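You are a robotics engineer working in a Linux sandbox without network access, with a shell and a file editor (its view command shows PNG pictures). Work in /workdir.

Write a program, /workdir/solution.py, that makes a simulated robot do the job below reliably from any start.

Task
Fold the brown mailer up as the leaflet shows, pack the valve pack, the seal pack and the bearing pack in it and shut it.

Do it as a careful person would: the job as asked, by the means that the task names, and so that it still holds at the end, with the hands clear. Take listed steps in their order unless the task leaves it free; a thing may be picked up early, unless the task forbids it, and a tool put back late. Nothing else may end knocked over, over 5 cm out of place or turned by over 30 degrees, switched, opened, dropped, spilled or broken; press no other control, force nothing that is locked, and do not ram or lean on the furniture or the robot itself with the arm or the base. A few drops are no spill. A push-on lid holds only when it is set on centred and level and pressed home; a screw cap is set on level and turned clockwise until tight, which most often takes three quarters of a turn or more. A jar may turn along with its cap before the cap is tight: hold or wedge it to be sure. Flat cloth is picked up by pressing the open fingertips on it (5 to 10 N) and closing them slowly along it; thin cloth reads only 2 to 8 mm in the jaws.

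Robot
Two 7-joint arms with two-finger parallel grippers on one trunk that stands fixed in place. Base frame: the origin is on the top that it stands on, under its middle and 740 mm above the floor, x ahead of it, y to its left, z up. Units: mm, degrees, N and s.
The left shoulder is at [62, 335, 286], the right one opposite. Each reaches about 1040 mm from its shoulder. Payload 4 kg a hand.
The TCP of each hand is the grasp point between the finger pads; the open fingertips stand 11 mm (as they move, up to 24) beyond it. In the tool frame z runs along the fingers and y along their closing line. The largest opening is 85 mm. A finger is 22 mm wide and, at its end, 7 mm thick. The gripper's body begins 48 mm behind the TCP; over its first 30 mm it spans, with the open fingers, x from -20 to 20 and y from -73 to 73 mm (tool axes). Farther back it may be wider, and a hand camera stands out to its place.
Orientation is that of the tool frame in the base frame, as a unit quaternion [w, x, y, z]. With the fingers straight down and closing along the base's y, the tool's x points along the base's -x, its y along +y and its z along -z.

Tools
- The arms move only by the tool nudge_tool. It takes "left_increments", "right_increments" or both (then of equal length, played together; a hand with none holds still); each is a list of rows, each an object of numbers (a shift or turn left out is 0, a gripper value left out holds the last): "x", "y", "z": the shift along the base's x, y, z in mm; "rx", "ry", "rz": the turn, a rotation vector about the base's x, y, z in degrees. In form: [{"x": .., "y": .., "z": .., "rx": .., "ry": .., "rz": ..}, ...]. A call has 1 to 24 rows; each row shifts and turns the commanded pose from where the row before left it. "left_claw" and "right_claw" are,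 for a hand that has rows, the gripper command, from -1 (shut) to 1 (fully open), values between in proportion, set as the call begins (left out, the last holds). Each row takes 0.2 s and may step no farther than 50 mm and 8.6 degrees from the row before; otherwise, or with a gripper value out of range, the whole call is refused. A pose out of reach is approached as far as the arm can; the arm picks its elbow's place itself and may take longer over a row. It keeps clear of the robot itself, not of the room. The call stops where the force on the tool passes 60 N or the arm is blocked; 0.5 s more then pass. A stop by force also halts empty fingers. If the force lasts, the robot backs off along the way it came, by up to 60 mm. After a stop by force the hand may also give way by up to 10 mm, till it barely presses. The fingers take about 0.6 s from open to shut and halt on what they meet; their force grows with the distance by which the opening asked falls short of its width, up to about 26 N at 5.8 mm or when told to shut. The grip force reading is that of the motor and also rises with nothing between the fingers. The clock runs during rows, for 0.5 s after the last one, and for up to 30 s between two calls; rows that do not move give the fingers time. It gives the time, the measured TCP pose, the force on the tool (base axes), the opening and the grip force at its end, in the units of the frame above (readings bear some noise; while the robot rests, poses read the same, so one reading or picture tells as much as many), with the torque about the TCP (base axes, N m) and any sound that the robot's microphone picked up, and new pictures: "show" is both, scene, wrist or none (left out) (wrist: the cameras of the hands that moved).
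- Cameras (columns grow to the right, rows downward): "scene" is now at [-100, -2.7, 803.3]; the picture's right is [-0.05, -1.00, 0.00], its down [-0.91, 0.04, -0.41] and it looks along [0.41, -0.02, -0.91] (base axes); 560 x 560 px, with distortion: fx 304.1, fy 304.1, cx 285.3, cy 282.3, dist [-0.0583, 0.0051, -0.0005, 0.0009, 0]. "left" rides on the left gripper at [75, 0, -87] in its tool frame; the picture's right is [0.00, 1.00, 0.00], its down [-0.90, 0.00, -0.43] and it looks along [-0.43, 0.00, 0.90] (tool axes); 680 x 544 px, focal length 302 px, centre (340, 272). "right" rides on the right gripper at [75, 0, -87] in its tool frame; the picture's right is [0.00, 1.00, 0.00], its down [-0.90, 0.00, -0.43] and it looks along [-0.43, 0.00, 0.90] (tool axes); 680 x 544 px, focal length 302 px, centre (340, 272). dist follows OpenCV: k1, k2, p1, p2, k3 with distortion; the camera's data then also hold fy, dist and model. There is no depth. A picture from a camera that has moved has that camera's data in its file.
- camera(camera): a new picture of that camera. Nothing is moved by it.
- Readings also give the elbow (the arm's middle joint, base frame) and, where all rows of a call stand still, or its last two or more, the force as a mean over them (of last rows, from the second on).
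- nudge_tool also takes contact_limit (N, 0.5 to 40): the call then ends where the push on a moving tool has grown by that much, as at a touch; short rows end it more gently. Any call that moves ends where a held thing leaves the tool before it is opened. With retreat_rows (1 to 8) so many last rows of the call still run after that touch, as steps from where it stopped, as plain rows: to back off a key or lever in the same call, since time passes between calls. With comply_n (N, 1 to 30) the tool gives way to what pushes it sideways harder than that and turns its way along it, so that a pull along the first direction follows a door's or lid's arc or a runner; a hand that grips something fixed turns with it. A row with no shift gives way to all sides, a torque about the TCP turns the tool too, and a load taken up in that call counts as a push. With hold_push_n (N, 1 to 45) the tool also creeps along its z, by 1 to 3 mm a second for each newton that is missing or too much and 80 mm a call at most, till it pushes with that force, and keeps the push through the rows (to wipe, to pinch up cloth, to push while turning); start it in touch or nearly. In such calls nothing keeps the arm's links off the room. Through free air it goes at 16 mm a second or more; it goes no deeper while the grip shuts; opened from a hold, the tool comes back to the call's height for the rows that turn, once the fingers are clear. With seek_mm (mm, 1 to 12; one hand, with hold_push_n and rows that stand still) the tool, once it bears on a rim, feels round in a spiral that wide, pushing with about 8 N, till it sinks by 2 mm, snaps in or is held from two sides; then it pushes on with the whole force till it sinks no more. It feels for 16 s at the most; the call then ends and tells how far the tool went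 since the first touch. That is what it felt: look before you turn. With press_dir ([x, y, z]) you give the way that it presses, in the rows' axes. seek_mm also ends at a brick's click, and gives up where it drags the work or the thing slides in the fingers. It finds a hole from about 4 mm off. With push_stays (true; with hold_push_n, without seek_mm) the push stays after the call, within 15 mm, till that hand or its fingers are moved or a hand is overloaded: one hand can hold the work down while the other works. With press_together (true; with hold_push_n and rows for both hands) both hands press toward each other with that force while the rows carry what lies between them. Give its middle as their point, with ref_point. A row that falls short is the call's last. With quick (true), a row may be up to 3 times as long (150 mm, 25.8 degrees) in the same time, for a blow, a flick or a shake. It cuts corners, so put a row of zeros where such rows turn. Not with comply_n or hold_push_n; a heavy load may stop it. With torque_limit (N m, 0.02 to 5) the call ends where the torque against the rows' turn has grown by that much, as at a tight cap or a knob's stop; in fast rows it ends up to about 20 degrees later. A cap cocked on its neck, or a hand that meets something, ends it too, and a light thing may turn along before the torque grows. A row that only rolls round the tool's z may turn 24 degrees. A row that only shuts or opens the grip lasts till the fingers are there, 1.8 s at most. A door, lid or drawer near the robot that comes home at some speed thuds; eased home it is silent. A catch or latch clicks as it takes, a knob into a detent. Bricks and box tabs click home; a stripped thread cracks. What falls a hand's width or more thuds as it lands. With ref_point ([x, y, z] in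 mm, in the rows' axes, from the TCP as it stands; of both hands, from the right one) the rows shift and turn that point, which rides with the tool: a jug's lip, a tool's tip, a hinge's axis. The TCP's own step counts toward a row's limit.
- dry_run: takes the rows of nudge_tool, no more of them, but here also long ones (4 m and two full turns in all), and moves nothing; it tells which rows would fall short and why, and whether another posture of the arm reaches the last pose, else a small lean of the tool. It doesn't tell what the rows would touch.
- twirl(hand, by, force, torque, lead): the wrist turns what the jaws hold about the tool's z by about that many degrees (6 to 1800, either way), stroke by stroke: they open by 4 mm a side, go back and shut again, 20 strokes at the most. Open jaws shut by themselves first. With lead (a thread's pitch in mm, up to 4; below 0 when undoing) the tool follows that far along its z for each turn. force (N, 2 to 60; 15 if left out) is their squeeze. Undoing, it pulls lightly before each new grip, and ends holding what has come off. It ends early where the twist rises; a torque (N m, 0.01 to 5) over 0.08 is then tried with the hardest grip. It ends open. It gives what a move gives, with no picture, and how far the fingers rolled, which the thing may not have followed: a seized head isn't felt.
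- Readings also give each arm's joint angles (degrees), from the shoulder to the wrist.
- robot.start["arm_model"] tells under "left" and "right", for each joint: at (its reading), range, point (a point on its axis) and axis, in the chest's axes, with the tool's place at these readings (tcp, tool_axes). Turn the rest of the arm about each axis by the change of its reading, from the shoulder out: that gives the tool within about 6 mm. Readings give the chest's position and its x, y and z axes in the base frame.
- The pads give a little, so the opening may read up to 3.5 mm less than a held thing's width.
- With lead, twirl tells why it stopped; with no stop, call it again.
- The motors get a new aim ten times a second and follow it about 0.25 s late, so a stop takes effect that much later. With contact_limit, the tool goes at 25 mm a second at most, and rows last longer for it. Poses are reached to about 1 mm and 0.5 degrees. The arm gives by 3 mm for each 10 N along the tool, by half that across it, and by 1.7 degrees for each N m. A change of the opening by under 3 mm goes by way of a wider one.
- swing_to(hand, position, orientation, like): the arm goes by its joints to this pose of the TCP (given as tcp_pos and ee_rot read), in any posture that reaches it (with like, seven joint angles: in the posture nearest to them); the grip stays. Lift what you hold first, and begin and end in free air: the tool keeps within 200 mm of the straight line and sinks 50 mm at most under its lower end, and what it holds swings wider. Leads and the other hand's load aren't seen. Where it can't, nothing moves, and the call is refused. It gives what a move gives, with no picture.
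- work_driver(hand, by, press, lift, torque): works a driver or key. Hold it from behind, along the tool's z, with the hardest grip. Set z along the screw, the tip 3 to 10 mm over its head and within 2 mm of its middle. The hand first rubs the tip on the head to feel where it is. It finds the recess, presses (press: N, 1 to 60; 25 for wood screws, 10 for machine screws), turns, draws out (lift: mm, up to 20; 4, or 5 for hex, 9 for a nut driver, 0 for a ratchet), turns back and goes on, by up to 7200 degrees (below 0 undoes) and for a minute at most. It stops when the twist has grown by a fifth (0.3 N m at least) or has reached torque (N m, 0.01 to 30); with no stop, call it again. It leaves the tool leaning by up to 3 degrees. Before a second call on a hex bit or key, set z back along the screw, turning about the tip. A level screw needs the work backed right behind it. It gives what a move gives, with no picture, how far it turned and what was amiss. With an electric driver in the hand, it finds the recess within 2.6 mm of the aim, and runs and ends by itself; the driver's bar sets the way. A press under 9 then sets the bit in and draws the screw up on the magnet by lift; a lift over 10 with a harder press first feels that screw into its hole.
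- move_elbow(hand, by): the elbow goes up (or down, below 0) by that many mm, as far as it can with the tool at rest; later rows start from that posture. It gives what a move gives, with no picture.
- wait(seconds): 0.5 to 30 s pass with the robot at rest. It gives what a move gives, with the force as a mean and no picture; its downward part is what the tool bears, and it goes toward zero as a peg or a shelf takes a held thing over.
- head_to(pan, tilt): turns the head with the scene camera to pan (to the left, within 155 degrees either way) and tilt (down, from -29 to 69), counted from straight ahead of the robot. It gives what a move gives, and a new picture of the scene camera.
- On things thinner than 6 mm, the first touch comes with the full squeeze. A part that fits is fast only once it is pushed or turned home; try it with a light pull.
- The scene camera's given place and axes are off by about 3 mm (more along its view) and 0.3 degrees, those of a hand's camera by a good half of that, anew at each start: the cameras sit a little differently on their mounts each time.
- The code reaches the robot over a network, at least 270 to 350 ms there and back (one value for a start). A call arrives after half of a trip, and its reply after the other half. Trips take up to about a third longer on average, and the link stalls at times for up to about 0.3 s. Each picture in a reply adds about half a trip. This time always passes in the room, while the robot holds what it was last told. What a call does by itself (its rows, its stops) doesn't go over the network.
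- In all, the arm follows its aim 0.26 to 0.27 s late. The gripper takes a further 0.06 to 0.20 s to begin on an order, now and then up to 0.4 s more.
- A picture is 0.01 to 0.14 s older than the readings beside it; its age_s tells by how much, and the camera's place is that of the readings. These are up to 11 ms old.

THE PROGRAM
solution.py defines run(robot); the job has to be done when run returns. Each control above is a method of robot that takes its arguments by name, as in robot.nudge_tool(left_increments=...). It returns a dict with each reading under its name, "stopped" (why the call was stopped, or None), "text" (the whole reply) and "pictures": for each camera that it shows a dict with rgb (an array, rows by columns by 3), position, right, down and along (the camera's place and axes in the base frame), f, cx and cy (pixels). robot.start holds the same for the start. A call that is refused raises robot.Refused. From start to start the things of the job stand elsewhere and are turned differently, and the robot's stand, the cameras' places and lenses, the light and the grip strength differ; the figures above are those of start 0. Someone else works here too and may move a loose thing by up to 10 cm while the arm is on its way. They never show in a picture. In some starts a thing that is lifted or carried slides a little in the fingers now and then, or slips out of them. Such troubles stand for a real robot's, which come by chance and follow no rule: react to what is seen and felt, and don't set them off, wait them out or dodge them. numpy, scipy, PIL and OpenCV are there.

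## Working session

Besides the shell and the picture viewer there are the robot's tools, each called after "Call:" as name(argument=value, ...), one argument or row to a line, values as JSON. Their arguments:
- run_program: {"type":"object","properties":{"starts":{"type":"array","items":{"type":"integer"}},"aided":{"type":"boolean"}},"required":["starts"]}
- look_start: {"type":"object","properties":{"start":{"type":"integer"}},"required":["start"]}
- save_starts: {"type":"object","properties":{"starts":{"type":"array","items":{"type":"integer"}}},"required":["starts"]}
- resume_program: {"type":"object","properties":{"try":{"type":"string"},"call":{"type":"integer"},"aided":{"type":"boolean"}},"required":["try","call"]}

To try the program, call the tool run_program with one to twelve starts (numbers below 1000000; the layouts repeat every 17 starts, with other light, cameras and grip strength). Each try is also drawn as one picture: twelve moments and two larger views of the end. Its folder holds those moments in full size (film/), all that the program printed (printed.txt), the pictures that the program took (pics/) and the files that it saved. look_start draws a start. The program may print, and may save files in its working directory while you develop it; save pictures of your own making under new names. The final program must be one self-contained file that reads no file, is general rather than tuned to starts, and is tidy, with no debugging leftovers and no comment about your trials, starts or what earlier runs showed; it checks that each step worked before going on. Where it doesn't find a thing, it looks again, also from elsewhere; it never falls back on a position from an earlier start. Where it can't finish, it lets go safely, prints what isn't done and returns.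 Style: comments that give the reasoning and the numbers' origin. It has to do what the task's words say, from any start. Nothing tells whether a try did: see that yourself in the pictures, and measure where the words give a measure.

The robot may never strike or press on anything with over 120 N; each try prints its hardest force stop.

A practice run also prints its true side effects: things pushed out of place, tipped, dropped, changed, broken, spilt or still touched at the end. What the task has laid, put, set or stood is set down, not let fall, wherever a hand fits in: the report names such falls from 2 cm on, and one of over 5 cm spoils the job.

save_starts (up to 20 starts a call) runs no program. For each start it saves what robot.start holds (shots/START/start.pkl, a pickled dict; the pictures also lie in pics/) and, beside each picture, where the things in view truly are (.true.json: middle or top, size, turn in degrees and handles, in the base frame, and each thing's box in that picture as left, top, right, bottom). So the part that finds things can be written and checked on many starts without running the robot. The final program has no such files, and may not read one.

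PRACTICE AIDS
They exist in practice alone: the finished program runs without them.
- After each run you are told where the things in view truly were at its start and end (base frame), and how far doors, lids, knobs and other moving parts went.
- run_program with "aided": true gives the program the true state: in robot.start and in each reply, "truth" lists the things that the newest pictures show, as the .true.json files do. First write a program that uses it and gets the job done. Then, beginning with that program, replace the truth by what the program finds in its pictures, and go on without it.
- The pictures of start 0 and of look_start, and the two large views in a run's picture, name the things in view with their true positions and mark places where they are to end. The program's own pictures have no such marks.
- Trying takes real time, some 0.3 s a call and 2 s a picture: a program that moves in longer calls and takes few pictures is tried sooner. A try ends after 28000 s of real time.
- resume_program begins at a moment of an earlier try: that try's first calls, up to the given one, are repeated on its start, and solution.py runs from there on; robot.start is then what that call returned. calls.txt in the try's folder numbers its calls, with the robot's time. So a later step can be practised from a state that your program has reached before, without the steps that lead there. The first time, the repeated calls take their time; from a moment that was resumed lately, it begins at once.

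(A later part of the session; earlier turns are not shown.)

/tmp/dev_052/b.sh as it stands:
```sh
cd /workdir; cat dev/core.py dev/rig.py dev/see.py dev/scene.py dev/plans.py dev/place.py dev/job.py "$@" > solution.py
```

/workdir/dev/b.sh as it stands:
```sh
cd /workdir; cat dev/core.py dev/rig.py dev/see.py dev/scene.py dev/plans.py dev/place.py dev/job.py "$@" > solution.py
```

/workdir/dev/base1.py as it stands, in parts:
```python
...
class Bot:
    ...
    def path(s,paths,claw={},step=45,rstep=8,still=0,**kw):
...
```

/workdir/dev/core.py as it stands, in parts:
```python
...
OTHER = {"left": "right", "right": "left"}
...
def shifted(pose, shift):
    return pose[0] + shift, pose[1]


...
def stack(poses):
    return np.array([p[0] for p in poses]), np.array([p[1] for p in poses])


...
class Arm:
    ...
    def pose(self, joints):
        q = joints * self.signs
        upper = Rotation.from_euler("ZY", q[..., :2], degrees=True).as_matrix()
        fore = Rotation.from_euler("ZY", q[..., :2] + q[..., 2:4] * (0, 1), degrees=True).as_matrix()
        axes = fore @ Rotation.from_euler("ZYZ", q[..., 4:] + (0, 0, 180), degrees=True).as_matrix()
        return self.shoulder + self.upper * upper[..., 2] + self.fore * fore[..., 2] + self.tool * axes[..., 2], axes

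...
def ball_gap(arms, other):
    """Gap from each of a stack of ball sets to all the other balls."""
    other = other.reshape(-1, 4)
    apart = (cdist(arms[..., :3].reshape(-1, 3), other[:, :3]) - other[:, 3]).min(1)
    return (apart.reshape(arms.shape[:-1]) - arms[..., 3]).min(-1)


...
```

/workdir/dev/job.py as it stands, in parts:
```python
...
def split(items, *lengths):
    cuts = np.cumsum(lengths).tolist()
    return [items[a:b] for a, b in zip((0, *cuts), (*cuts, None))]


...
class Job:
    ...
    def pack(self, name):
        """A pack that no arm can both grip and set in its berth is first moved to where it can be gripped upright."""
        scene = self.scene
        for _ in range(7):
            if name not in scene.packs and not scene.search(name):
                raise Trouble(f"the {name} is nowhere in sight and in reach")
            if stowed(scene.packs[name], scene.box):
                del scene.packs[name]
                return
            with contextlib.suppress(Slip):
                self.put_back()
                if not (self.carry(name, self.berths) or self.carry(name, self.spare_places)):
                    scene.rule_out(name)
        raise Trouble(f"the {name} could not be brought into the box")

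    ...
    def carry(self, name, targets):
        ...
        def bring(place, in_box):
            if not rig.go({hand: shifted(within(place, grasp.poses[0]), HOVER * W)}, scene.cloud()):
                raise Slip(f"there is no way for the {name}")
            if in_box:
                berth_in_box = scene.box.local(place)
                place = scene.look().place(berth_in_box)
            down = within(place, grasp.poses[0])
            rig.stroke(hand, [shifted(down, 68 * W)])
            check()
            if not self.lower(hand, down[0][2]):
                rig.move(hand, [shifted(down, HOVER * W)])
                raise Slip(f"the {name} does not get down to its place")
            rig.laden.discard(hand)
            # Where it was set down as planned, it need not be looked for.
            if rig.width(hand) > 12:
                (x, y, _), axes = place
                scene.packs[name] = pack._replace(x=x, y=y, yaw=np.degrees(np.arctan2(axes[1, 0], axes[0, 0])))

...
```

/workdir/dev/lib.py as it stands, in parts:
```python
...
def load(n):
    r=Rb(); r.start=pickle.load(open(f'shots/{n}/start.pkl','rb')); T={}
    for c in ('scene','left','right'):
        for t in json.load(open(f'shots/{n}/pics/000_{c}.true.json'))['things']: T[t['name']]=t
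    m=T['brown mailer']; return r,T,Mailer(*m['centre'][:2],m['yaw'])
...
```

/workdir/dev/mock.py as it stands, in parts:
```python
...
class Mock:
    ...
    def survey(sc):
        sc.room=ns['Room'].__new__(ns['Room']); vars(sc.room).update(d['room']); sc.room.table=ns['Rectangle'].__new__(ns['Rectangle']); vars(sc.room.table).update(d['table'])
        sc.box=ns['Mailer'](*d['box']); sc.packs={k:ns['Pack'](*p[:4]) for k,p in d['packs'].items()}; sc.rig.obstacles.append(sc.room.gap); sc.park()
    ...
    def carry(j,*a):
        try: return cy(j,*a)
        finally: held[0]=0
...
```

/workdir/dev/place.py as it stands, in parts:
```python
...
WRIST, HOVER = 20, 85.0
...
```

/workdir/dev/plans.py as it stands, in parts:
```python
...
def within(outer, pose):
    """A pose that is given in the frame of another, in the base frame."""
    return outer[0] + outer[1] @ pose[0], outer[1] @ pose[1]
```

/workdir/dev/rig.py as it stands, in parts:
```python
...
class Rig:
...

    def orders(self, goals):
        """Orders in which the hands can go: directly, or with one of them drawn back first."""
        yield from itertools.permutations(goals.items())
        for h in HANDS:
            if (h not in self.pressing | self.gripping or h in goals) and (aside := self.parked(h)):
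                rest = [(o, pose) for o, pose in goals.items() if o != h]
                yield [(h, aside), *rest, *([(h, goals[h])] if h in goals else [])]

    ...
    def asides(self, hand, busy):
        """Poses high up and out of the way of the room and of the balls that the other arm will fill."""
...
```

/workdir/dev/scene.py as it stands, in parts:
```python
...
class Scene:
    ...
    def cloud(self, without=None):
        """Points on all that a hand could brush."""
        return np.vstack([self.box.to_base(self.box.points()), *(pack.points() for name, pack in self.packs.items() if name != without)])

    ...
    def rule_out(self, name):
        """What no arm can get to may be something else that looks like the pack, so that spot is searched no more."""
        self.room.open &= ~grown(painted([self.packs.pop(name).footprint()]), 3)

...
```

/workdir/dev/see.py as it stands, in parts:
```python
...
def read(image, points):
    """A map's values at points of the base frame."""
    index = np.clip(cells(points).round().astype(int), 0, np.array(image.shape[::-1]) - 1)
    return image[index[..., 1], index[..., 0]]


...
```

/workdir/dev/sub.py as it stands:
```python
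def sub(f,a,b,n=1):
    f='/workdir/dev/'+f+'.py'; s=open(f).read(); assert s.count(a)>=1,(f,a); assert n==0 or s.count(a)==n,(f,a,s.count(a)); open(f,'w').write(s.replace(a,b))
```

View /tmp/a.png

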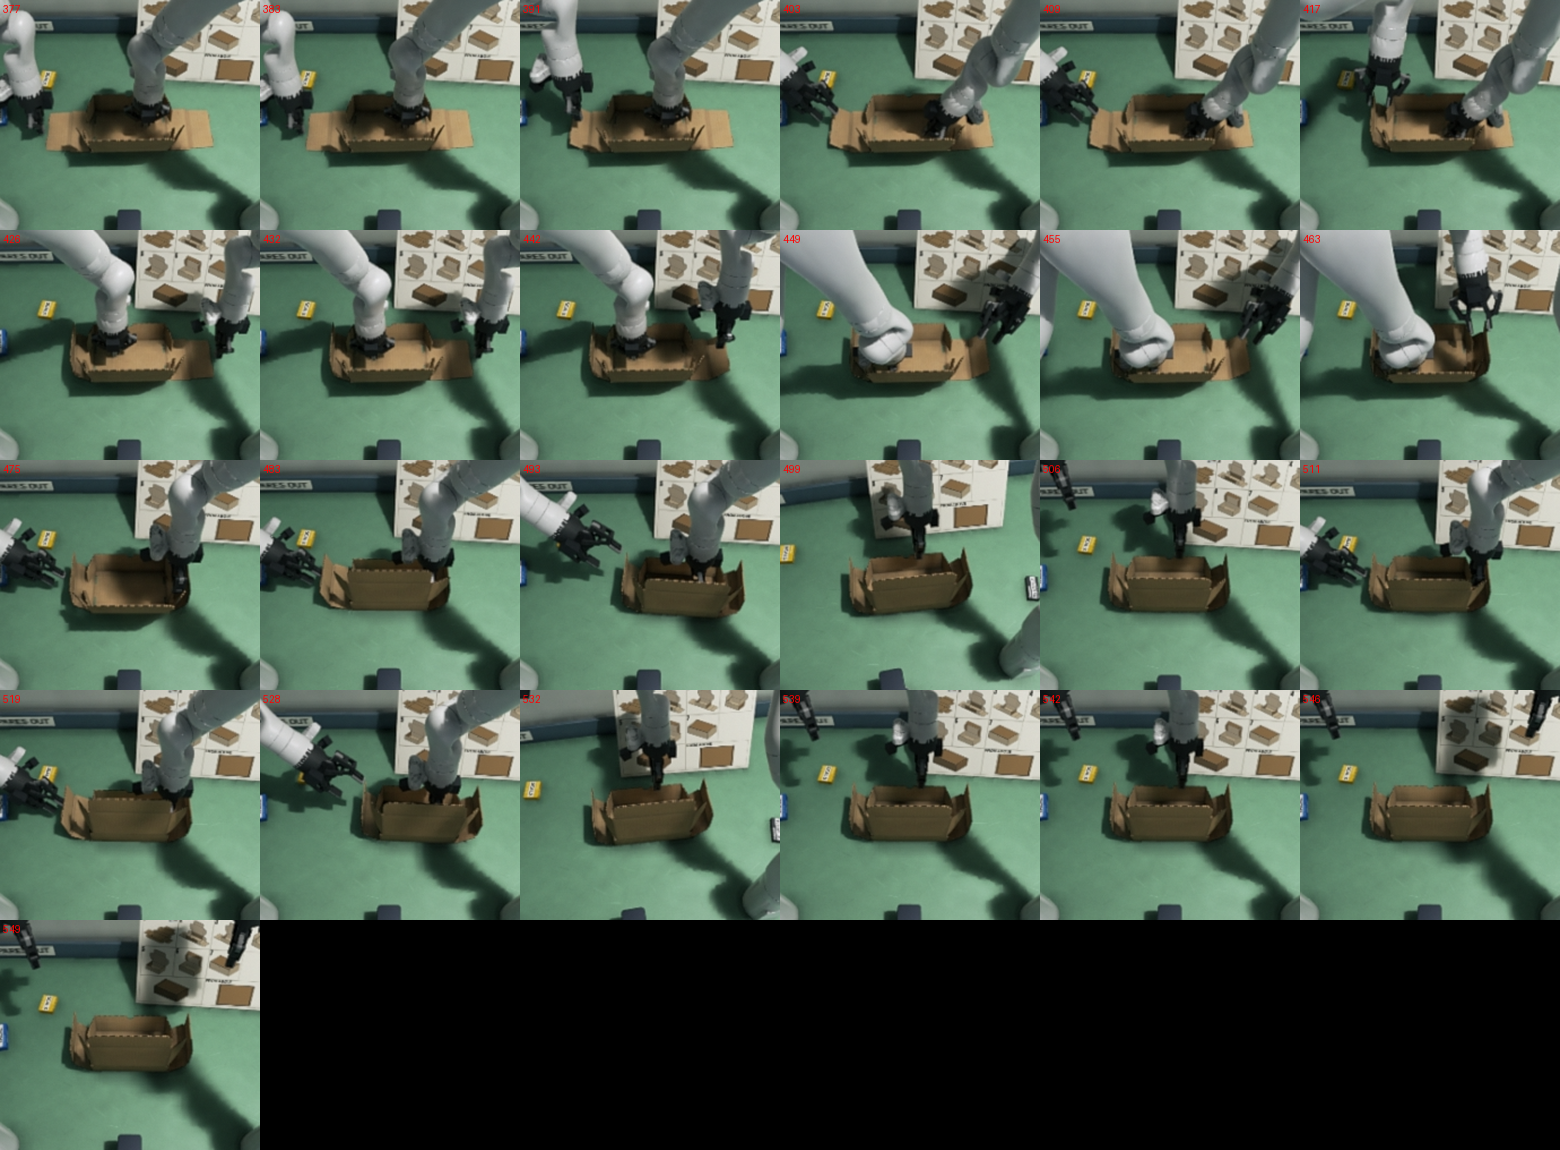

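```bash
cd /workdir; python3 - <<'E'
from PIL import Image, ImageDraw
import glob,os
fs=sorted(glob.glob('runs/066_start197/pics/*_scene.png'))
fs=[f for f in fs if 100<=int(os.path.basename(f)[:3])<=372]
print(len(fs),[os.path.basename(f)[:3] for f in fs])
fs=fs[-36:]
W=Image.new('RGB',(6*260,6*230))
for k,f in enumerate(fs):
    im=Image.open(f).crop((140,150,430,406)).resize((260,230),Image.LANCZOS); ImageDraw.Draw(im).text((3,3),os.path.basename(f)[:3],fill='red'); W.paste(im,(k%6*260,k//6*230))
W.save('/tmp/a.png')
E
grep -n 'places\|^haul\|^tip_floor\|^prise\|^swing\|!!' runs/067_start197/log.txt | head -30; grep -n -A14 'def post_gap' dev/*.py | head -30; python3 - <<'E'
import pickle
L=pickle.load(open('/workdir/runs/067_start191/log.pkl','rb'))
for c,n,k,r in L['replies']:
    if c in (328,329,331,338,359,361): print(c,n,r['left_tcp_pos'],r['left_elbow'],r['left_joint angles'],r['right_tcp_pos'],r['right_elbow'],r['text'][:400].split('\n')[0:2], [l for l in r['text'].split('\n') if 'reach' in l])
E
```

```text
36 ['114', '120', '130', '135', '141', '149', '159', '165', '171', '176', '201', '207', '212', '217', '223', '231', '246', '254', '259', '265', '272', '287', '296', '303', '309', '314', '322', '328', '333', '337', '342', '347', '353', '358', '362', '367']
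5:places [ 185. -154.  275.] [345   0  90] [375. 105. 105.] cpu 18
6:carry valve pack spare_places [9 21s]
22:carry seal pack spare_places [27 85s]
35:swing [42 113s]
53:prise front [66 168s]
81:haul [98 224s]
91:tip_floor [107 246s]
174:prise i+ [212 441s]
211:prise i- [258 515s]
306:  !! Slip the inner wall has caught on something [366 713s]
dev/core.py:417:def post_gap(points):
dev/core.py-418-    """Distance to the head's post: a foot 50 mm round the origin and a rod that leans back."""
dev/core.py-419-    x, y, z = np.moveaxis(points, -1, 0)
dev/core.py-420-    foot = np.sqrt((x - 10) ** 2 + y ** 2 + np.maximum(z - 90, 0) ** 2) - 50
dev/core.py-421-    return np.minimum(foot, np.hypot(x + (z - 100) / 5, y) - 30)
328 nudge_tool [147.1, -207.6, 112.8] [169.0, 65.5, 596.8] [68.7, 42.5, -6.1, 83.8, -13.3, 53.9, -83.4] [452.8, -241.6, 281.1] [170.6, -263.2, 686.7] ['time_s: 591.1', 'left_tcp_pos: [147.1, -207.6, 112.8]'] []
329 nudge_tool [148.0, -210.1, 287.6] [146.6, 116.1, 638.9] [69.4, 32.8, -5.2, 67.1, -12.3, 79.2, -89.7] [452.8, -241.6, 281.1] [170.6, -263.2, 686.7] ['time_s: 593.0', 'left_tcp_pos: [148.0, -210.1, 287.6]'] ['left hand out of reach, approached as far as the arm can: row 5 (row 5: the arm would meet the other arm; short by 41.0 mm and 0.0 degrees)']
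331 nudge_tool [148.1, -210.4, 332.4] [263.1, 128.5, 594.8] [46.8, 43.5, -62.2, 58.7, 24.5, 89.0, -115.0] [452.8, -241.6, 281.1] [174.0, -292.0, 688.5] ['time_s: 598.3', 'left_tcp_pos: [148.1, -210.4, 332.4]'] ['left hand out of reach, approached as far as the arm can: row 2 (row 2: the arm would meet the other arm; short by 28.0 mm and 0.0 degrees)']
338 nudge_tool [148.0, -210.4, 332.2] [263.1, 128.5, 594.8] [46.8, 43.5, -62.2, 58.7, 24.5, 88.9, -115.0] [452.8, -241.6, 281.2] [174.0, -292.0, 688.5] ['time_s: 606.2', 'left_tcp_pos: [148.0, -210.4, 332.2]'] ['left hand out of reach, approached as far as the arm can: row 1 (row 1: the arm would meet the other arm; short by 29.0 mm and 0.0 degrees)']
359 nudge_tool [144.1, -202.6, 352.8] [206.2, 137.9, 634.9] [54.1, 35.3, -38.7, 57.7, 6.4, 88.7, -103.8] [449.3, -239.1, 289.5] [157.9, -296.6, 695.5] ['time_s: 640.0', 'left_tcp_pos: [144.1, -202.6, 352.8]'] ['left hand out of reach, approached as far as the arm can: row 6 (row 6: the arm would meet the other arm; short by 9.0 mm and 0.0 degrees)']
361 move_elbow [144.3, -202.7, 352.4] [206.2, 137.9, 634.9] [54.1, 35.3, -38.6, 57.8, 6.4, 88.6, -103.8] [449.3, -239.1, 289.5] [157.9, -296.6, 695.5] ['time_s: 642.3', 'left_tcp_pos: [144.3, -202.7, 352.4]'] ['left hand out of reach, approached as far as the arm can: row 1']
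```

View /tmp/a.png

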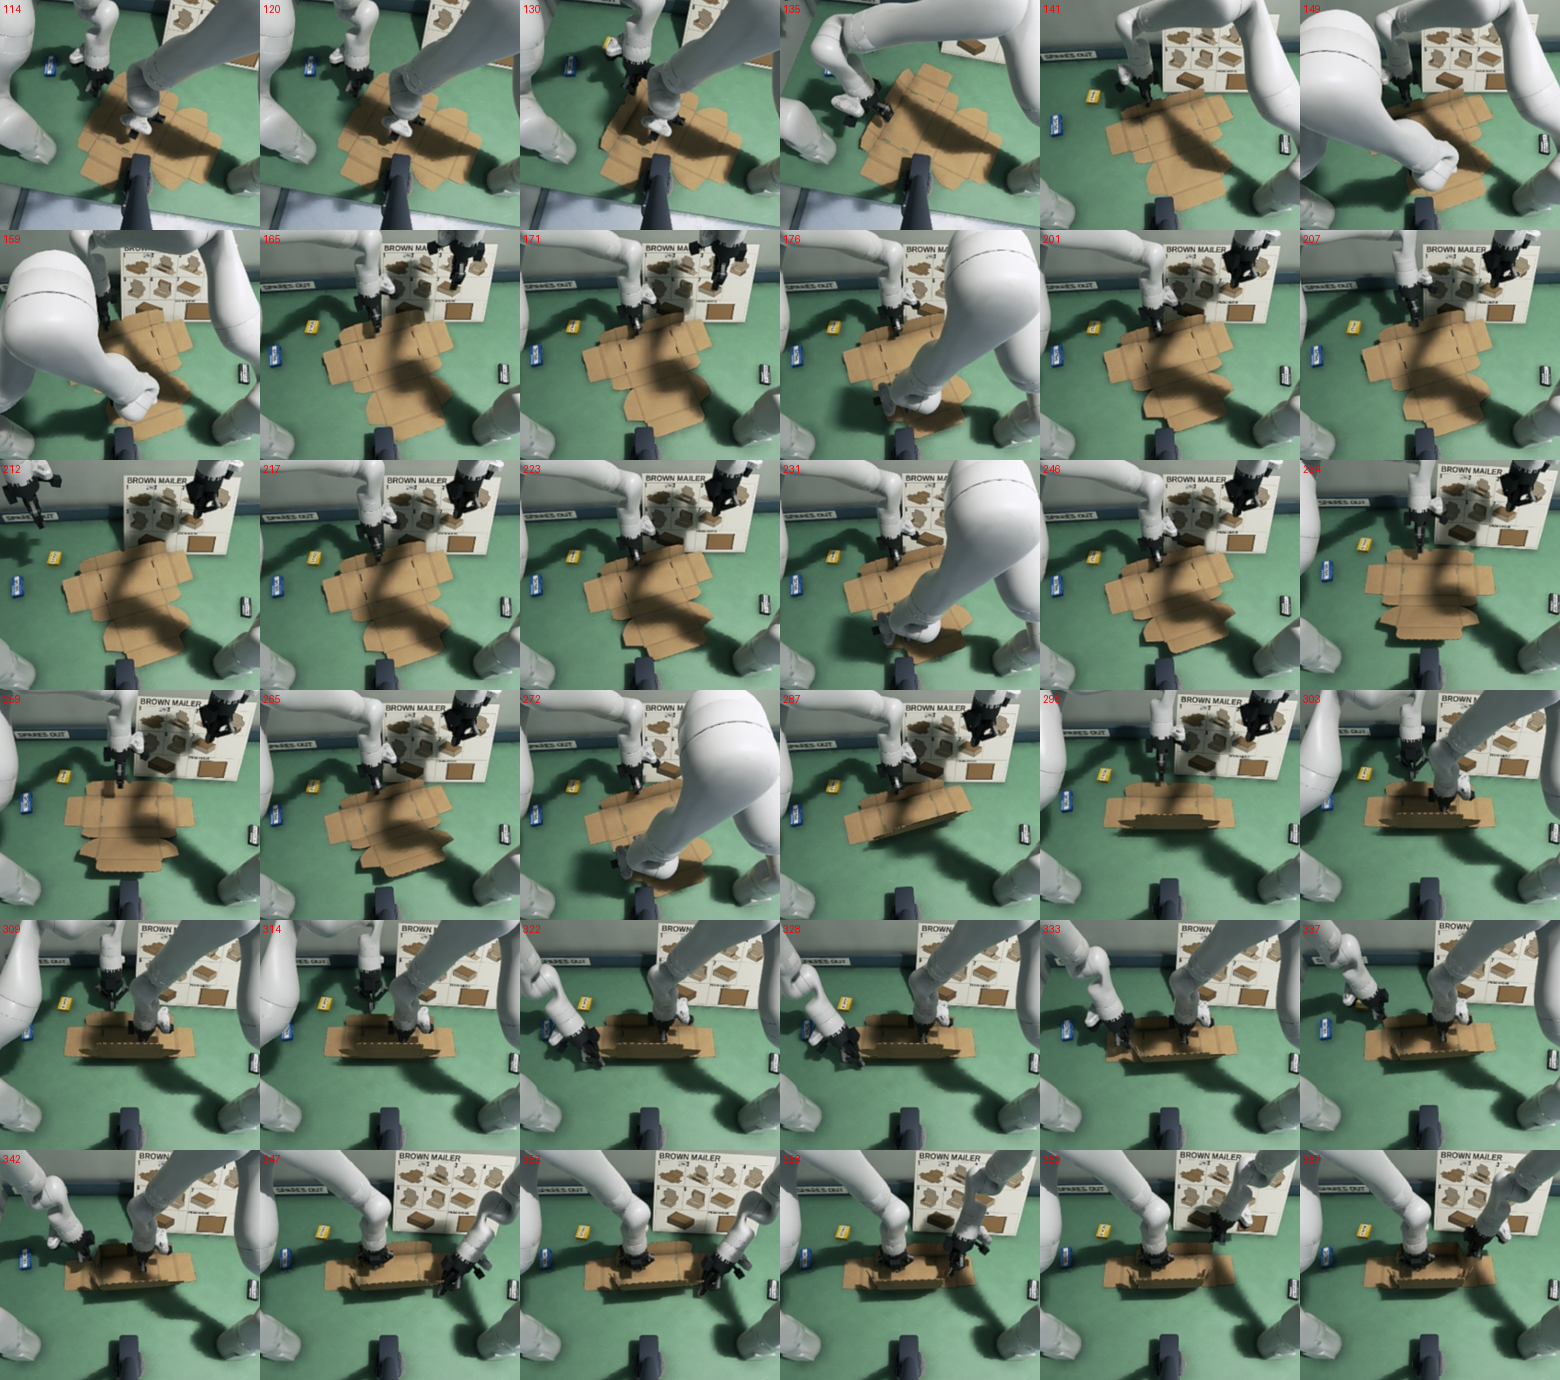

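```bash
cd /workdir; python3 - <<'E'
exec(open('dev/sub.py').read())
sub('rig','''    def orders(self, goals):''','''    def make_room(self, hand, cloud):
        """The other arm goes to wait as far from this one as it can. False if it gets nowhere."""
        other, busy = OTHER[hand], self.survey(hand, stack([self.pose(hand)]), 85)[1]
        places = sorted(self.asides(other, None), key=lambda pose: -ball_gap(self.survey(other, stack([pose]), 85)[1], busy)[0])
        return any(self.go({other: pose}, cloud) for pose in places[:3])

    def orders(self, goals):''')
sub('job','''            if not rig.go({hand: shifted(within(place, grasp.poses[0]), HOVER * W)}, scene.cloud()):
                raise''','''            goal, cloud = {hand: shifted(within(place, grasp.poses[0]), HOVER * W)}, scene.cloud()
            if not (rig.go(goal, cloud) or rig.make_room(hand, cloud) and rig.go(goal, cloud)):
                raise''')
sub('job','''        """A pack that no arm can both grip and set in its berth is first moved to where it can be gripped upright."""
        scene = self.scene
        for _ in range(7):''','''        """A pack that no arm can both grip and set in its berth is first moved to where it can be gripped upright.

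        After two tries that came to nothing it is moved there anyway, as the same way would fail again."""
        scene = self.scene
        for count in range(9):''')
sub('job','''                if not (self.carry(name, self.berths) or self.carry(name, self.spare_places)):
                    scene.rule_out(name)''','''                targets = (self.spare_places, self.berths) if count % 3 == 2 else (self.berths, self.spare_places)
                if not any(self.carry(name, target) for target in targets):
                    scene.rule_out(name)''')
E
cat > dev/r.py <<'E'

def _t(j):
    real=j.rig.go; n=[0]
    j.pack('valve pack')
    # forced: make_room and the spare place, on the next pack
    def go(goals,cloud,grip=None):
        if j.rig.laden and n[0]<1 and set(goals)<=j.rig.laden: n[0]+=1; return False
        return real(goals,cloud,grip)
    j.rig.go=go
    j.carry('seal pack',j.spare_places); j.pack('seal pack'); j.pack('bearing pack')
RESUME=('067_start191',317,_t)
E
sh dev/b.sh dev/r.py dev/dbg.py; python3 -c "import solution"; head -3 runs/067_start191/calls.txt; cat dev/sub.py
```

```text
1 2.6 s swing_to
2 5.5 s head_to
3 7.7 s head_to
def sub(f,a,b,n=1):
    f='/workdir/dev/'+f+'.py'; s=open(f).read(); assert s.count(a)>=1,(f,a); assert n==0 or s.count(a)==n,(f,a,s.count(a)); open(f,'w').write(s.replace(a,b))
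```

Call:
resume_program(
  try="067_start191",
  call=317,
)

```text
start 191: the program ran to its end; ended at 711 s after 73 calls; force stops 0; side effects: none; picture: runs/068_start191/film.png
truly, at the start (base frame, mm): brown mailer middle [187.0, 92.0, 2.0], turned 100.0 degrees; valve pack middle [141.0, -209.0, 10.0], turned -161.0 degrees; brown mailer inside top [183.0, 92.0, 3.0], turned 100.0 degrees; seal pack middle [201.0, -358.0, 9.0], turned -116.0 degrees; bearing pack middle [213.0, 423.0, 9.0], turned -112.0 degrees; brown mailer left front ear middle [305.0, -24.0, 2.0], turned to -0.0 degrees (shut 90.0, open 0.0); brown mailer left inner wall middle [222.0, -114.0, 2.0], turned to 0.0 degrees (shut 90.0, open 0.0); brown mailer front wall middle [283.0, 109.0, 2.0], turned to 0.0 degrees (shut 90.0, open 0.0); brown mailer right front ear middle [260.0, 241.0, 2.0], turned to -0.0 degrees (shut 90.0, open 0.0); brown mailer left wall top middle [216.0, -80.0, 2.0], turned to 0.0 degrees (shut 90.0, open 0.0); brown mailer left outer wall middle [211.0, -46.0, 2.0], turned to 0.0 degrees (shut 90.0, open 0.0); brown mailer right outer wall middle [163.0, 230.0, 2.0], turned to 0.0 degrees (shut 90.0, open 0.0); brown mailer right wall top middle [158.0, 265.0, 2.0], turned to 0.0 degrees (shut 90.0, open 0.0); brown mailer right inner wall middle [152.0, 298.0, 2.0], turned to 0.0 degrees (shut 90.0, open 0.0); brown mailer left back ear middle [114.0, -57.0, 2.0], turned to 0.0 degrees (shut 90.0, open 0.0)
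truly, at the end (base frame, mm): brown mailer middle [346.0, -2.0, 2.0], turned 92.0 degrees; valve pack middle [344.0, -60.0, 13.0], turned -179.0 degrees; brown mailer inside top [342.0, -2.0, 3.0], turned 92.0 degrees; seal pack middle [347.0, 58.0, 12.0], turned 3.0 degrees; bearing pack middle [348.0, -1.0, 12.0], turned -178.0 degrees; brown mailer left lid wing middle [284.0, -125.0, 131.0], turned to -0.5 degrees (shut 90.0, open 0.0); brown mailer right lid wing middle [276.0, 116.0, 131.0], turned to -1.4 degrees (shut 90.0, open 0.0); brown mailer left wall top middle [349.0, -107.0, 64.0], turned to 91.9 degrees (shut 90.0, open 0.0); brown mailer right wall top middle [342.0, 103.0, 64.0], turned to 91.7 degrees (shut 90.0, open 0.0); brown mailer tuck flap middle [283.0, -4.0, 222.0], turned to 0.0 degrees (shut 90.0, open 0.0); brown mailer left outer wall middle [350.0, -110.0, 33.0], turned to 89.6 degrees (shut 90.0, open 0.0); brown mailer right outer wall middle [342.0, 106.0, 33.0], turned to 89.6 degrees (shut 90.0, open 0.0); brown mailer left inner wall middle [349.0, -103.0, 33.0], turned to 87.5 degrees (shut 90.0, open 0.0); brown mailer right inner wall middle [342.0, 99.0, 33.0], turned to 87.6 degrees (shut 90.0, open 0.0); brown mailer lid middle [280.0, -4.0, 129.0], turned to 2.6 degrees (shut 90.0, open 0.0); brown mailer front wall middle [412.0, 0.0, 33.0], turned to 89.8 degrees (shut 90.0, open 0.0)
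truly, parts that move: brown mailer left front ear turns from 90 (shut) to 0 (open) degrees: -0 at the start, -3 to 146.2 on the way, 89.6 at the end; brown mailer left inner wall turns from 90 (shut) to 0 (open) degrees: 0 at the start, 0 to 140.2 on the way, 87.5 at the end; brown mailer front wall turns from 90 (shut) to 0 (open) degrees: 0 at the start, -38.2 to 136 on the way, 89.8 at the end; brown mailer right front ear turns from 90 (shut) to 0 (open) degrees: -0 at the start, -3 to 143.2 on the way, 89.6 at the end; brown mailer left wall top turns from 90 (shut) to 0 (open) degrees: 0 at the start, -1.4 to 93 on the way, 91.9 at the end; brown mailer left outer wall turns from 90 (shut) to 0 (open) degrees: 0 at the start, -1.5 to 95.9 on the way, 89.6 at the end; brown mailer right outer wall turns from 90 (shut) to 0 (open) degrees: 0 at the start, -1.5 to 96.2 on the way, 89.6 at the end; brown mailer right wall top turns from 90 (shut) to 0 (open) degrees: 0 at the start, -1.4 to 92.8 on the way, 91.7 at the end
carry_valve_berths carry_seal_spare_places carry_seal_berths carry_bearing_berths stand_back [390 711s] cpu 10
```

```bash
cd /workdir; cut -c1-150 runs/068_start191/log.txt | head -62; sh dev/b.sh; python3 -c "import solution; print('ok')"; mkdir -p snap69; cp dev/core.py dev/rig.py dev/see.py dev/scene.py dev/plans.py dev/place.py dev/job.py solution.py snap69/; grep -nE 'pickle|open\(|truth|start [0-9]|D\.' solution.py | head
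```

```text
carry valve pack berths [317 567s]
    [318 573s] l[74. -6.  9.] F[ 0.2  0.2 -0.6] w0.0
    [319 579s] r[-244.  -96.  257.] F[-0.2 -0.2 -0.2] w25.2 l[-125.  216.  275.] F[ 0.3 -0.2  1. ] w65.3
    elbow [320 580s] left 59 -> 15 1.8s tool 0.6 
    [321 583s] l[-199.  214.   99.] F[ 0.   0.5 -0.4] w65.3
  search [324 585s] 3 valve pack [ 140. -209.   18.] (85, 40, 20) true None
  grasp left (40,) lean(15,-0,+u)@[-0.  0.  7.] to [352. -58.  10.]
    [325 587s] l[-200.  213.   43.] F[-0.4 -0.9 -0.4] w66.1
    [326 589s] l[-200.  211.   14.] F[-0.3 -0.1 -0.1] w65.5
    [327 590s] l[-200.  213.    8.] F[0.  0.6 0.1] w40.1
    [328 592s] l[-200.  213.   90.] F[-0.5  0.5 -1.4] w40.1
    [329 594s] l[-204.  212.  264.] F[ 0.4 -0.2 -0.6] w40.1 left hand out of reach, approached as far as the arm can: row 5 (row 5: the arm would meet
    elbow [330 595s] right 42 -> 36 1.4s tool 0.2 
    [331 596s] l[-204.  212.  272.] F[1.7 0.8 0.6] w40.1 left hand out of reach, approached as far as the arm can: row 1 (row 1: the arm would meet
    elbow [332 598s] right 36 -> 36 1.1s tool 0.1 
    [333 599s] l[-204.  212.  273.] F[-0.8 -0.4 -1.1] w40.1 left hand out of reach, approached as far as the arm can: row 1 (row 1: the arm would meet
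    elbow [334 600s] right 36 -> 36 1.1s tool 0.0 
    [335 602s] r[-469.  -68.  265.] F[ 0.2 -0.6  0.3] w25.2
    elbow [336 604s] right 48 -> 31 1.6s tool 0.3 
    [337 608s] l[-52.  -5. 102.] F[ 0.2  0.1 -1.7] w40.1
  look[340 609s] (346,-1,92) shift 1 edges 290 stray 0.031 n2 cpu 0.7 front=91 back=90 fe+=90 be+=90 o+=90 t+=90 i+=90 fe-=90 be-=90 o-=90 t-=90 i-=90
    [341 612s] l[-55.  -1.  85.] F[-0.6  0.3  0. ] w40.1
    [342 616s] l[-57.   3.  18.] F[ 0.4 -0.   0.2] w40.1 stopped in row 16 (left hand): the force on the tool changed by as much as was asked; the com
    [343 618s] l[-47.  -7. 102.] F[-0.5 -0.5  0.6] w49.9
carry seal pack spare_places [343 618s]
    [344 623s] r[-350.  159.   96.] F[-1.3 -0.4  0.1] w84.6 l[ 237. -114.  270.] F[ 0.2 -0.3 -0.3] w49.9
  search [347 626s] 3 seal pack [ 203. -358.   64.] (60, 45, 17) true None
  grasp right (60,) lean(-0,-30,-v)@[0. 3. 2.] to [ 284. -564.    0.]
    [348 627s] r[-354.  152.   42.] F[ 0.6 -0.9  0.2] w84.6
    [349 629s] r[-355.  150.   16.] F[-0.4  0.  -0.6] w84.6
    [350 631s] r[-351.  156.    4.] F[-0.3 -0.8  3. ] w59.0
    [351 633s] r[-352.  156.   89.] F[ 0.6 -0.8 -0.1] w59.0
    [352 635s] l[ 466. -108.  269.] F[ 0.1 -0.3  0.1] w49.9
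    [353 639s] r[-566.   83.   88.] F[ 0.2 -0.4 -0.9] w59.0
    [354 640s] r[-561.   84.   71.] F[-0.4  0.7 -0.3] w59.0
    [355 644s] r[-560.   85.    5.] F[0.1 0.9 1.7] w59.0 stopped in row 15 (right hand): the force on the tool changed by as much as was asked; the co
    [356 646s] r[-548.   72.   93.] F[-0.8 -0.2  0.3] w70.5
carry seal pack berths [356 646s]
    [357 650s] r[-561.   82.   97.] F[ 0.3 -0.   0.4] w70.5 l[ 235. -113.  270.] F[ 0.3  0.8 -0.1] w49.9
    elbow [358 652s] right 58 -> 18 1.7s tool 0.2 
  search [361 654s] 3 seal pack [ 283. -566.  134.] (60, 45, 17) true None
  grasp right (45,) lean(-15,-0,-u)@[1. 0. 4.] to [347.  54.  11.]
    [362 656s] r[-564.   87.   37.] F[ 0.7 -0.  -0.6] w70.5
    [363 658s] r[-562.   84.   10.] F[ 0.   0.4 -0.1] w70.5
    [364 660s] r[-561.   85.    3.] F[-1.3  0.6  0.8] w44.3
    [365 662s] r[-561.   84.   89.] F[ 0.1 -0.4  0. ] w44.3
    [366 667s] r[ 55.  -3. 101.] F[ 1.1 -0.5 -0.1] w44.3
    elbow [367 668s] right 67 -> 67 1.2s tool 0.7 
  look[370 670s] (347,-1,92) shift 1 edges 358 stray 0.026 n2 cpu 0.6 
    [371 673s] r[54. -4. 82.] F[ 0.1 -0.7  1.2] w44.3
    [372 677s] r[55. -2. 13.] F[-0.5 -1.1  0.5] w44.3 stopped in row 16 (right hand): the force on the tool changed by as much as was asked; the comma
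    [373 679s] r[ 47. -11.  98.] F[-0.  -0.3 -0.7] w55.2
carry bearing pack berths [373 679s]
    elbow [373 679s] right 67 -> 67 0.0s tool 0.0 
    [374 682s] l[430. 122.  94.] F[-0.1  0.   0.5] w61.2 r[-242.  -96.  269.] F[ 0.   0.3 -0.3] w55.2
    elbow [375 684s] left 62 -> 27 1.6s tool 0.2 
  search [378 687s] 3 bearing pack [212. 424.  67.] (75, 35, 17) true None
  grasp left (35,) lean(30,-0,+u)@[-1.  0.  6.] to [350.  -2.   3.]
    [379 688s] l[429. 119.  40.] F[-0.2  0.3 -1. ] w60.9
    [380 690s] l[431. 118.  12.] F[-0.5  0.  -0.4] w60.9
    [381 692s] l[429. 119.   8.] F[ 0.2 -0.9  1.2] w35.1
    [382 694s] l[432. 119.  91.] F[ 0.2 -1.1 -1.4] w35.1
ok
2170:        return self.rig.asides(OTHER[way.hand], self.rig.survey(way.hand, box.place(stack(way.plan.poses[HELD.stop:])), 0)[1])
```

Call:
run_program(
  starts=[204,205,206,207,208,209,210,212,214,215,218,220],
)

```text
start 204: the program ran to its end; ended at 884 s after 451 calls; force stops 0; side effects: none; picture: runs/069_start204/film.png
truly, at the start (base frame, mm): brown mailer middle [254.0, -21.0, 2.0], turned 81.0 degrees; valve pack middle [294.0, -363.0, 10.0], turned 155.0 degrees; brown mailer inside top [250.0, -20.0, 3.0], turned 81.0 degrees; seal pack middle [110.0, -218.0, 9.0], turned 10.0 degrees; bearing pack middle [166.0, 316.0, 9.0], turned 117.0 degrees; brown mailer right front ear middle [370.0, 98.0, 2.0], turned to -0.0 degrees (shut 90.0, open 0.0); brown mailer left front ear middle [330.0, -168.0, 2.0], turned to -0.0 degrees (shut 90.0, open 0.0); brown mailer front wall middle [351.0, -35.0, 2.0], turned to 0.0 degrees (shut 90.0, open 0.0); brown mailer left inner wall middle [223.0, -228.0, 2.0], turned to 0.0 degrees (shut 90.0, open 0.0); brown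 mailer left wall top middle [228.0, -194.0, 2.0], turned to 0.0 degrees (shut 90.0, open 0.0); brown mailer right outer wall middle [275.0, 118.0, 2.0], turned to 0.0 degrees (shut 90.0, open 0.0); brown mailer right wall top middle [280.0, 152.0, 2.0], turned to 0.0 degrees (shut 90.0, open 0.0); brown mailer left outer wall middle [233.0, -159.0, 2.0], turned to 0.0 degrees (shut 90.0, open 0.0); brown mailer right inner wall middle [285.0, 186.0, 2.0], turned to 0.0 degrees (shut 90.0, open 0.0)
truly, at the end (base frame, mm): brown mailer middle [337.0, -12.0, 2.0], turned 89.0 degrees; brown mailer left wall top middle [335.0, -118.0, 64.0], turned to 91.0 degrees (shut 90.0, open 0.0); brown mailer right wall top middle [339.0, 93.0, 64.0], turned to 92.2 degrees (shut 90.0, open 0.0); brown mailer left outer wall middle [335.0, -121.0, 33.0], turned to 89.6 degrees (shut 90.0, open 0.0); brown mailer left lid wing middle [333.0, -106.0, 39.0], turned to 99.0 degrees (shut 90.0, open 0.0); brown mailer left inner wall middle [335.0, -114.0, 33.0], turned to 88.3 degrees (shut 90.0, open 0.0); brown mailer right outer wall middle [339.0, 96.0, 33.0], turned to 89.6 degrees (shut 90.0, open 0.0); brown mailer right lid wing middle [337.0, 82.0, 39.0], turned to 95.5 degrees (shut 90.0, open 0.0); brown mailer right inner wall middle [338.0, 89.0, 33.0], turned to 87.1 degrees (shut 90.0, open 0.0); brown mailer lid middle [334.0, -12.0, 62.0], turned to 93.0 degrees (shut 90.0, open 0.0); brown mailer front wall middle [404.0, -14.0, 33.0], turned to 87.9 degrees (shut 90.0, open 0.0); brown mailer tuck flap middle [400.0, -13.0, 32.0], turned to 86.4 degrees (shut 90.0, open 0.0); brown mailer back wall middle [270.0, -11.0, 33.0], turned to 89.1 degrees (shut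 90.0, open 0.0)
truly, parts that move: brown mailer right front ear turns from 90 (shut) to 0 (open) degrees: -0 at the start, -1 to 141.6 on the way, 89.6 at the end; brown mailer left front ear turns from 90 (shut) to 0 (open) degrees: -0 at the start, -1 to 140.2 on the way, 89.6 at the end; brown mailer front wall turns from 90 (shut) to 0 (open) degrees: 0 at the start, -41.6 to 134.8 on the way, 87.9 at the end; brown mailer left inner wall turns from 90 (shut) to 0 (open) degrees: 0 at the start, 0 to 139.9 on the way, 88.3 at the end; brown mailer left wall top turns from 90 (shut) to 0 (open) degrees: 0 at the start, -1.5 to 94.6 on the way, 91 at the end; brown mailer right outer wall turns from 90 (shut) to 0 (open) degrees: 0 at the start, -2 to 95 on the way, 89.6 at the end; brown mailer right wall top turns from 90 (shut) to 0 (open) degrees: 0 at the start, -1.6 to 94.1 on the way, 92.2 at the end; brown mailer left outer wall turns from 90 (shut) to 0 (open) degrees: 0 at the start, -2.1 to 95.8 on the way, 89.6 at the end

start 205: the program ran to its end; ended at 881 s after 456 calls; force stops 0; side effects: none; picture: runs/069_start205/film.png
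truly, at the start (base frame, mm): brown mailer middle [286.0, 82.0, 2.0], turned 69.0 degrees; valve pack middle [308.0, -263.0, 10.0], turned 145.0 degrees; brown mailer inside top [282.0, 84.0, 3.0], turned 69.0 degrees; seal pack middle [124.0, -247.0, 9.0], turned -170.0 degrees; bearing pack middle [226.0, 462.0, 9.0], turned -44.0 degrees; brown mailer left front ear middle [327.0, -79.0, 2.0], turned to -0.0 degrees (shut 90.0, open 0.0); brown mailer right front ear middle [426.0, 172.0, 2.0], turned to -0.0 degrees (shut 90.0, open 0.0); brown mailer right wall top middle [350.0, 245.0, 2.0], turned to 0.0 degrees (shut 90.0, open 0.0); brown mailer right outer wall middle [337.0, 213.0, 2.0], turned to 0.0 degrees (shut 90.0, open 0.0); brown mailer right inner wall middle [363.0, 277.0, 2.0], turned to 0.0 degrees (shut 90.0, open 0.0); brown mailer front wall middle [377.0, 46.0, 2.0], turned to 0.0 degrees (shut 90.0, open 0.0); brown mailer right back ear middle [246.0, 243.0, 2.0], turned to 0.0 degrees (shut 90.0, open 0.0); brown mailer left wall top middle [222.0, -80.0, 2.0], turned to 0.0 degrees (shut 90.0, open 0.0); brown mailer left outer wall middle [235.0, -48.0, 2.0], turned to 0.0 degrees (shut 90.0, open 0.0); brown mailer left inner wall middle [210.0, -112.0, 2.0], turned to 0.0 degrees (shut 90.0, open 0.0); brown mailer back wall middle [195.0, 118.0, 2.0], turned to -0.0 degrees (shut 90.0, open 0.0)
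truly, at the end (base frame, mm): brown mailer middle [337.0, 1.0, 2.0], turned 90.0 degrees; brown mailer left wall top middle [337.0, -104.0, 64.0], turned to 92.5 degrees (shut 90.0, open 0.0); brown mailer right wall top middle [338.0, 106.0, 64.0], turned to 91.9 degrees (shut 90.0, open 0.0); brown mailer left front ear middle [373.0, -104.0, 32.0], turned to 89.6 degrees (shut 90.0, open 0.0); brown mailer right front ear middle [374.0, 106.0, 32.0], turned to 89.6 degrees (shut 90.0, open 0.0); brown mailer left outer wall middle [337.0, -107.0, 33.0], turned to 89.6 degrees (shut 90.0, open 0.0); brown mailer right outer wall middle [338.0, 110.0, 33.0], turned to 89.6 degrees (shut 90.0, open 0.0); brown mailer left inner wall middle [337.0, -100.0, 33.0], turned to 86.8 degrees (shut 90.0, open 0.0); brown mailer left lid wing middle [332.0, -93.0, 39.0], turned to 96.4 degrees (shut 90.0, open 0.0); brown mailer right inner wall middle [338.0, 103.0, 33.0], turned to 87.4 degrees (shut 90.0, open 0.0); brown mailer right lid wing middle [332.0, 96.0, 39.0], turned to 96.0 degrees (shut 90.0, open 0.0); brown mailer right back ear middle [299.0, 106.0, 34.0], turned to 89.5 degrees (shut 90.0, open 0.0); brown mailer lid middle [331.0, 1.0, 62.0], turned to 96.3 degrees (shut 90.0, open 0.0); brown mailer front wall middle [404.0, 1.0, 33.0], turned to 90.5 degrees (shut 90.0, open 0.0); brown mailer tuck flap middle [398.0, 1.0, 32.0], turned to 82.8 degrees (shut 90.0, open 0.0); brown mailer back wall middle [268.0, 1.0, 33.0], turned to 85.7 degrees (shut 90.0, open 0.0)
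truly, parts that move: brown mailer left front ear turns from 90 (shut) to 0 (open) degrees: -0 at the start, -3.8 to 143.8 on the way, 89.6 at the end; brown mailer right front ear turns from 90 (shut) to 0 (open) degrees: -0 at the start, -3.8 to 143.1 on the way, 89.6 at the end; brown mailer right wall top turns from 90 (shut) to 0 (open) degrees: 0 at the start, -1.5 to 94.1 on the way, 91.9 at the end; brown mailer right outer wall turns from 90 (shut) to 0 (open) degrees: 0 at the start, -1.9 to 95.4 on the way, 89.6 at the end; brown mailer right inner wall turns from 90 (shut) to 0 (open) degrees: 0 at the start, 0 to 137.8 on the way, 87.4 at the end; brown mailer front wall turns from 90 (shut) to 0 (open) degrees: 0 at the start, -38.5 to 136.5 on the way, 90.5 at the end; brown mailer right back ear turns from 90 (shut) to 0 (open) degrees: 0 at the start, -0.7 to 149.7 on the way, 89.5 at the end; brown mailer left wall top turns from 90 (shut) to 0 (open) degrees: 0 at the start, -1.5 to 94.4 on the way, 92.5 at the end

start 206: the program ran to its end; ended at 893 s after 482 calls; force stops 0; side effects: none; picture: runs/069_start206/film.png
truly, at the start (base frame, mm): brown mailer middle [258.0, -68.0, 2.0], turned 55.0 degrees; valve pack middle [274.0, -342.0, 10.0], turned -24.0 degrees; brown mailer inside top [255.0, -65.0, 3.0], turned 55.0 degrees; seal pack middle [16.0, -231.0, 9.0], turned -80.0 degrees; bearing pack middle [165.0, 264.0, 9.0], turned 178.0 degrees; brown mailer right front ear middle [415.0, -12.0, 2.0], turned to -0.0 degrees (shut 90.0, open 0.0); brown mailer right inner wall middle [378.0, 104.0, 2.0], turned to 0.0 degrees (shut 90.0, open 0.0); brown mailer right wall top middle [358.0, 76.0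, 2.0], turned to 0.0 degrees (shut 90.0, open 0.0); brown mailer right outer wall middle [338.0, 47.0, 2.0], turned to 0.0 degrees (shut 90.0, open 0.0); brown mailer front wall middle [339.0, -123.0, 2.0], turned to 0.0 degrees (shut 90.0, open 0.0); brown mailer left front ear middle [261.0, -233.0, 2.0], turned to -0.0 degrees (shut 90.0, open 0.0); brown mailer right back ear middle [256.0, 98.0, 2.0], turned to 0.0 degrees (shut 90.0, open 0.0)
truly, at the end (base frame, mm): brown mailer right wall top middle [344.0, 100.0, 64.0], turned to 92.4 degrees (shut 90.0, open 0.0); brown mailer left wall top middle [338.0, -110.0, 64.0], turned to 92.5 degrees (shut 90.0, open 0.0); brown mailer right outer wall middle [344.0, 103.0, 33.0], turned to 89.6 degrees (shut 90.0, open 0.0); brown mailer left outer wall middle [338.0, -114.0, 33.0], turned to 89.6 degrees (shut 90.0, open 0.0); brown mailer right inner wall middle [344.0, 96.0, 33.0], turned to 86.9 degrees (shut 90.0, open 0.0); brown mailer left lid wing middle [337.0, -98.0, 39.0], turned to 99.3 degrees (shut 90.0, open 0.0); brown mailer left inner wall middle [338.0, -106.0, 33.0], turned to 86.9 degrees (shut 90.0, open 0.0); brown mailer lid middle [339.0, -5.0, 62.0], turned to 92.4 degrees (shut 90.0, open 0.0); brown mailer front wall middle [407.0, -7.0, 33.0], turned to 90.6 degrees (shut 90.0, open 0.0); brown mailer tuck flap middle [404.0, -7.0, 32.0], turned to 87.0 degrees (shut 90.0, open 0.0); brown mailer back wall middle [274.0, -3.0, 33.0], turned to 89.6 degrees (shut 90.0, open 0.0)
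truly, parts that move: brown mailer right front ear turns from 90 (shut) to 0 (open) degrees: -0 at the start, -4.2 to 141 on the way, 89.6 at the end; brown mailer right inner wall turns from 90 (shut) to 0 (open) degrees: 0 at the start, 0 to 138.8 on the way, 86.9 at the end; brown mailer right wall top turns from 90 (shut) to 0 (open) degrees: 0 at the start, -1.2 to 94.2 on the way, 92.4 at the end; brown mailer right outer wall turns from 90 (shut) to 0 (open) degrees: 0 at the start, -1.4 to 91.5 on the way, 89.6 at the end; brown mailer front wall turns from 90 (shut) to 0 (open) degrees: 0 at the start, -37.8 to 136.8 on the way, 90.6 at the end; brown mailer left front ear turns from 90 (shut) to 0 (open) degrees: -0 at the start, -4.2 to 146.2 on the way, 90 at the end; brown mailer right back ear turns from 90 (shut) to 0 (open) degrees: 0 at the start, -0.6 to 147 on the way, 89.6 at the end; brown mailer left outer wall turns from 90 (shut) to 0 (open) degrees: 0 at the start, -1.4 to 96.8 on the way, 89.6 at the end

start 207: the program ran to its end; ended at 940 s after 487 calls; force stops 0; side effects: none; picture: runs/069_start207/film.png
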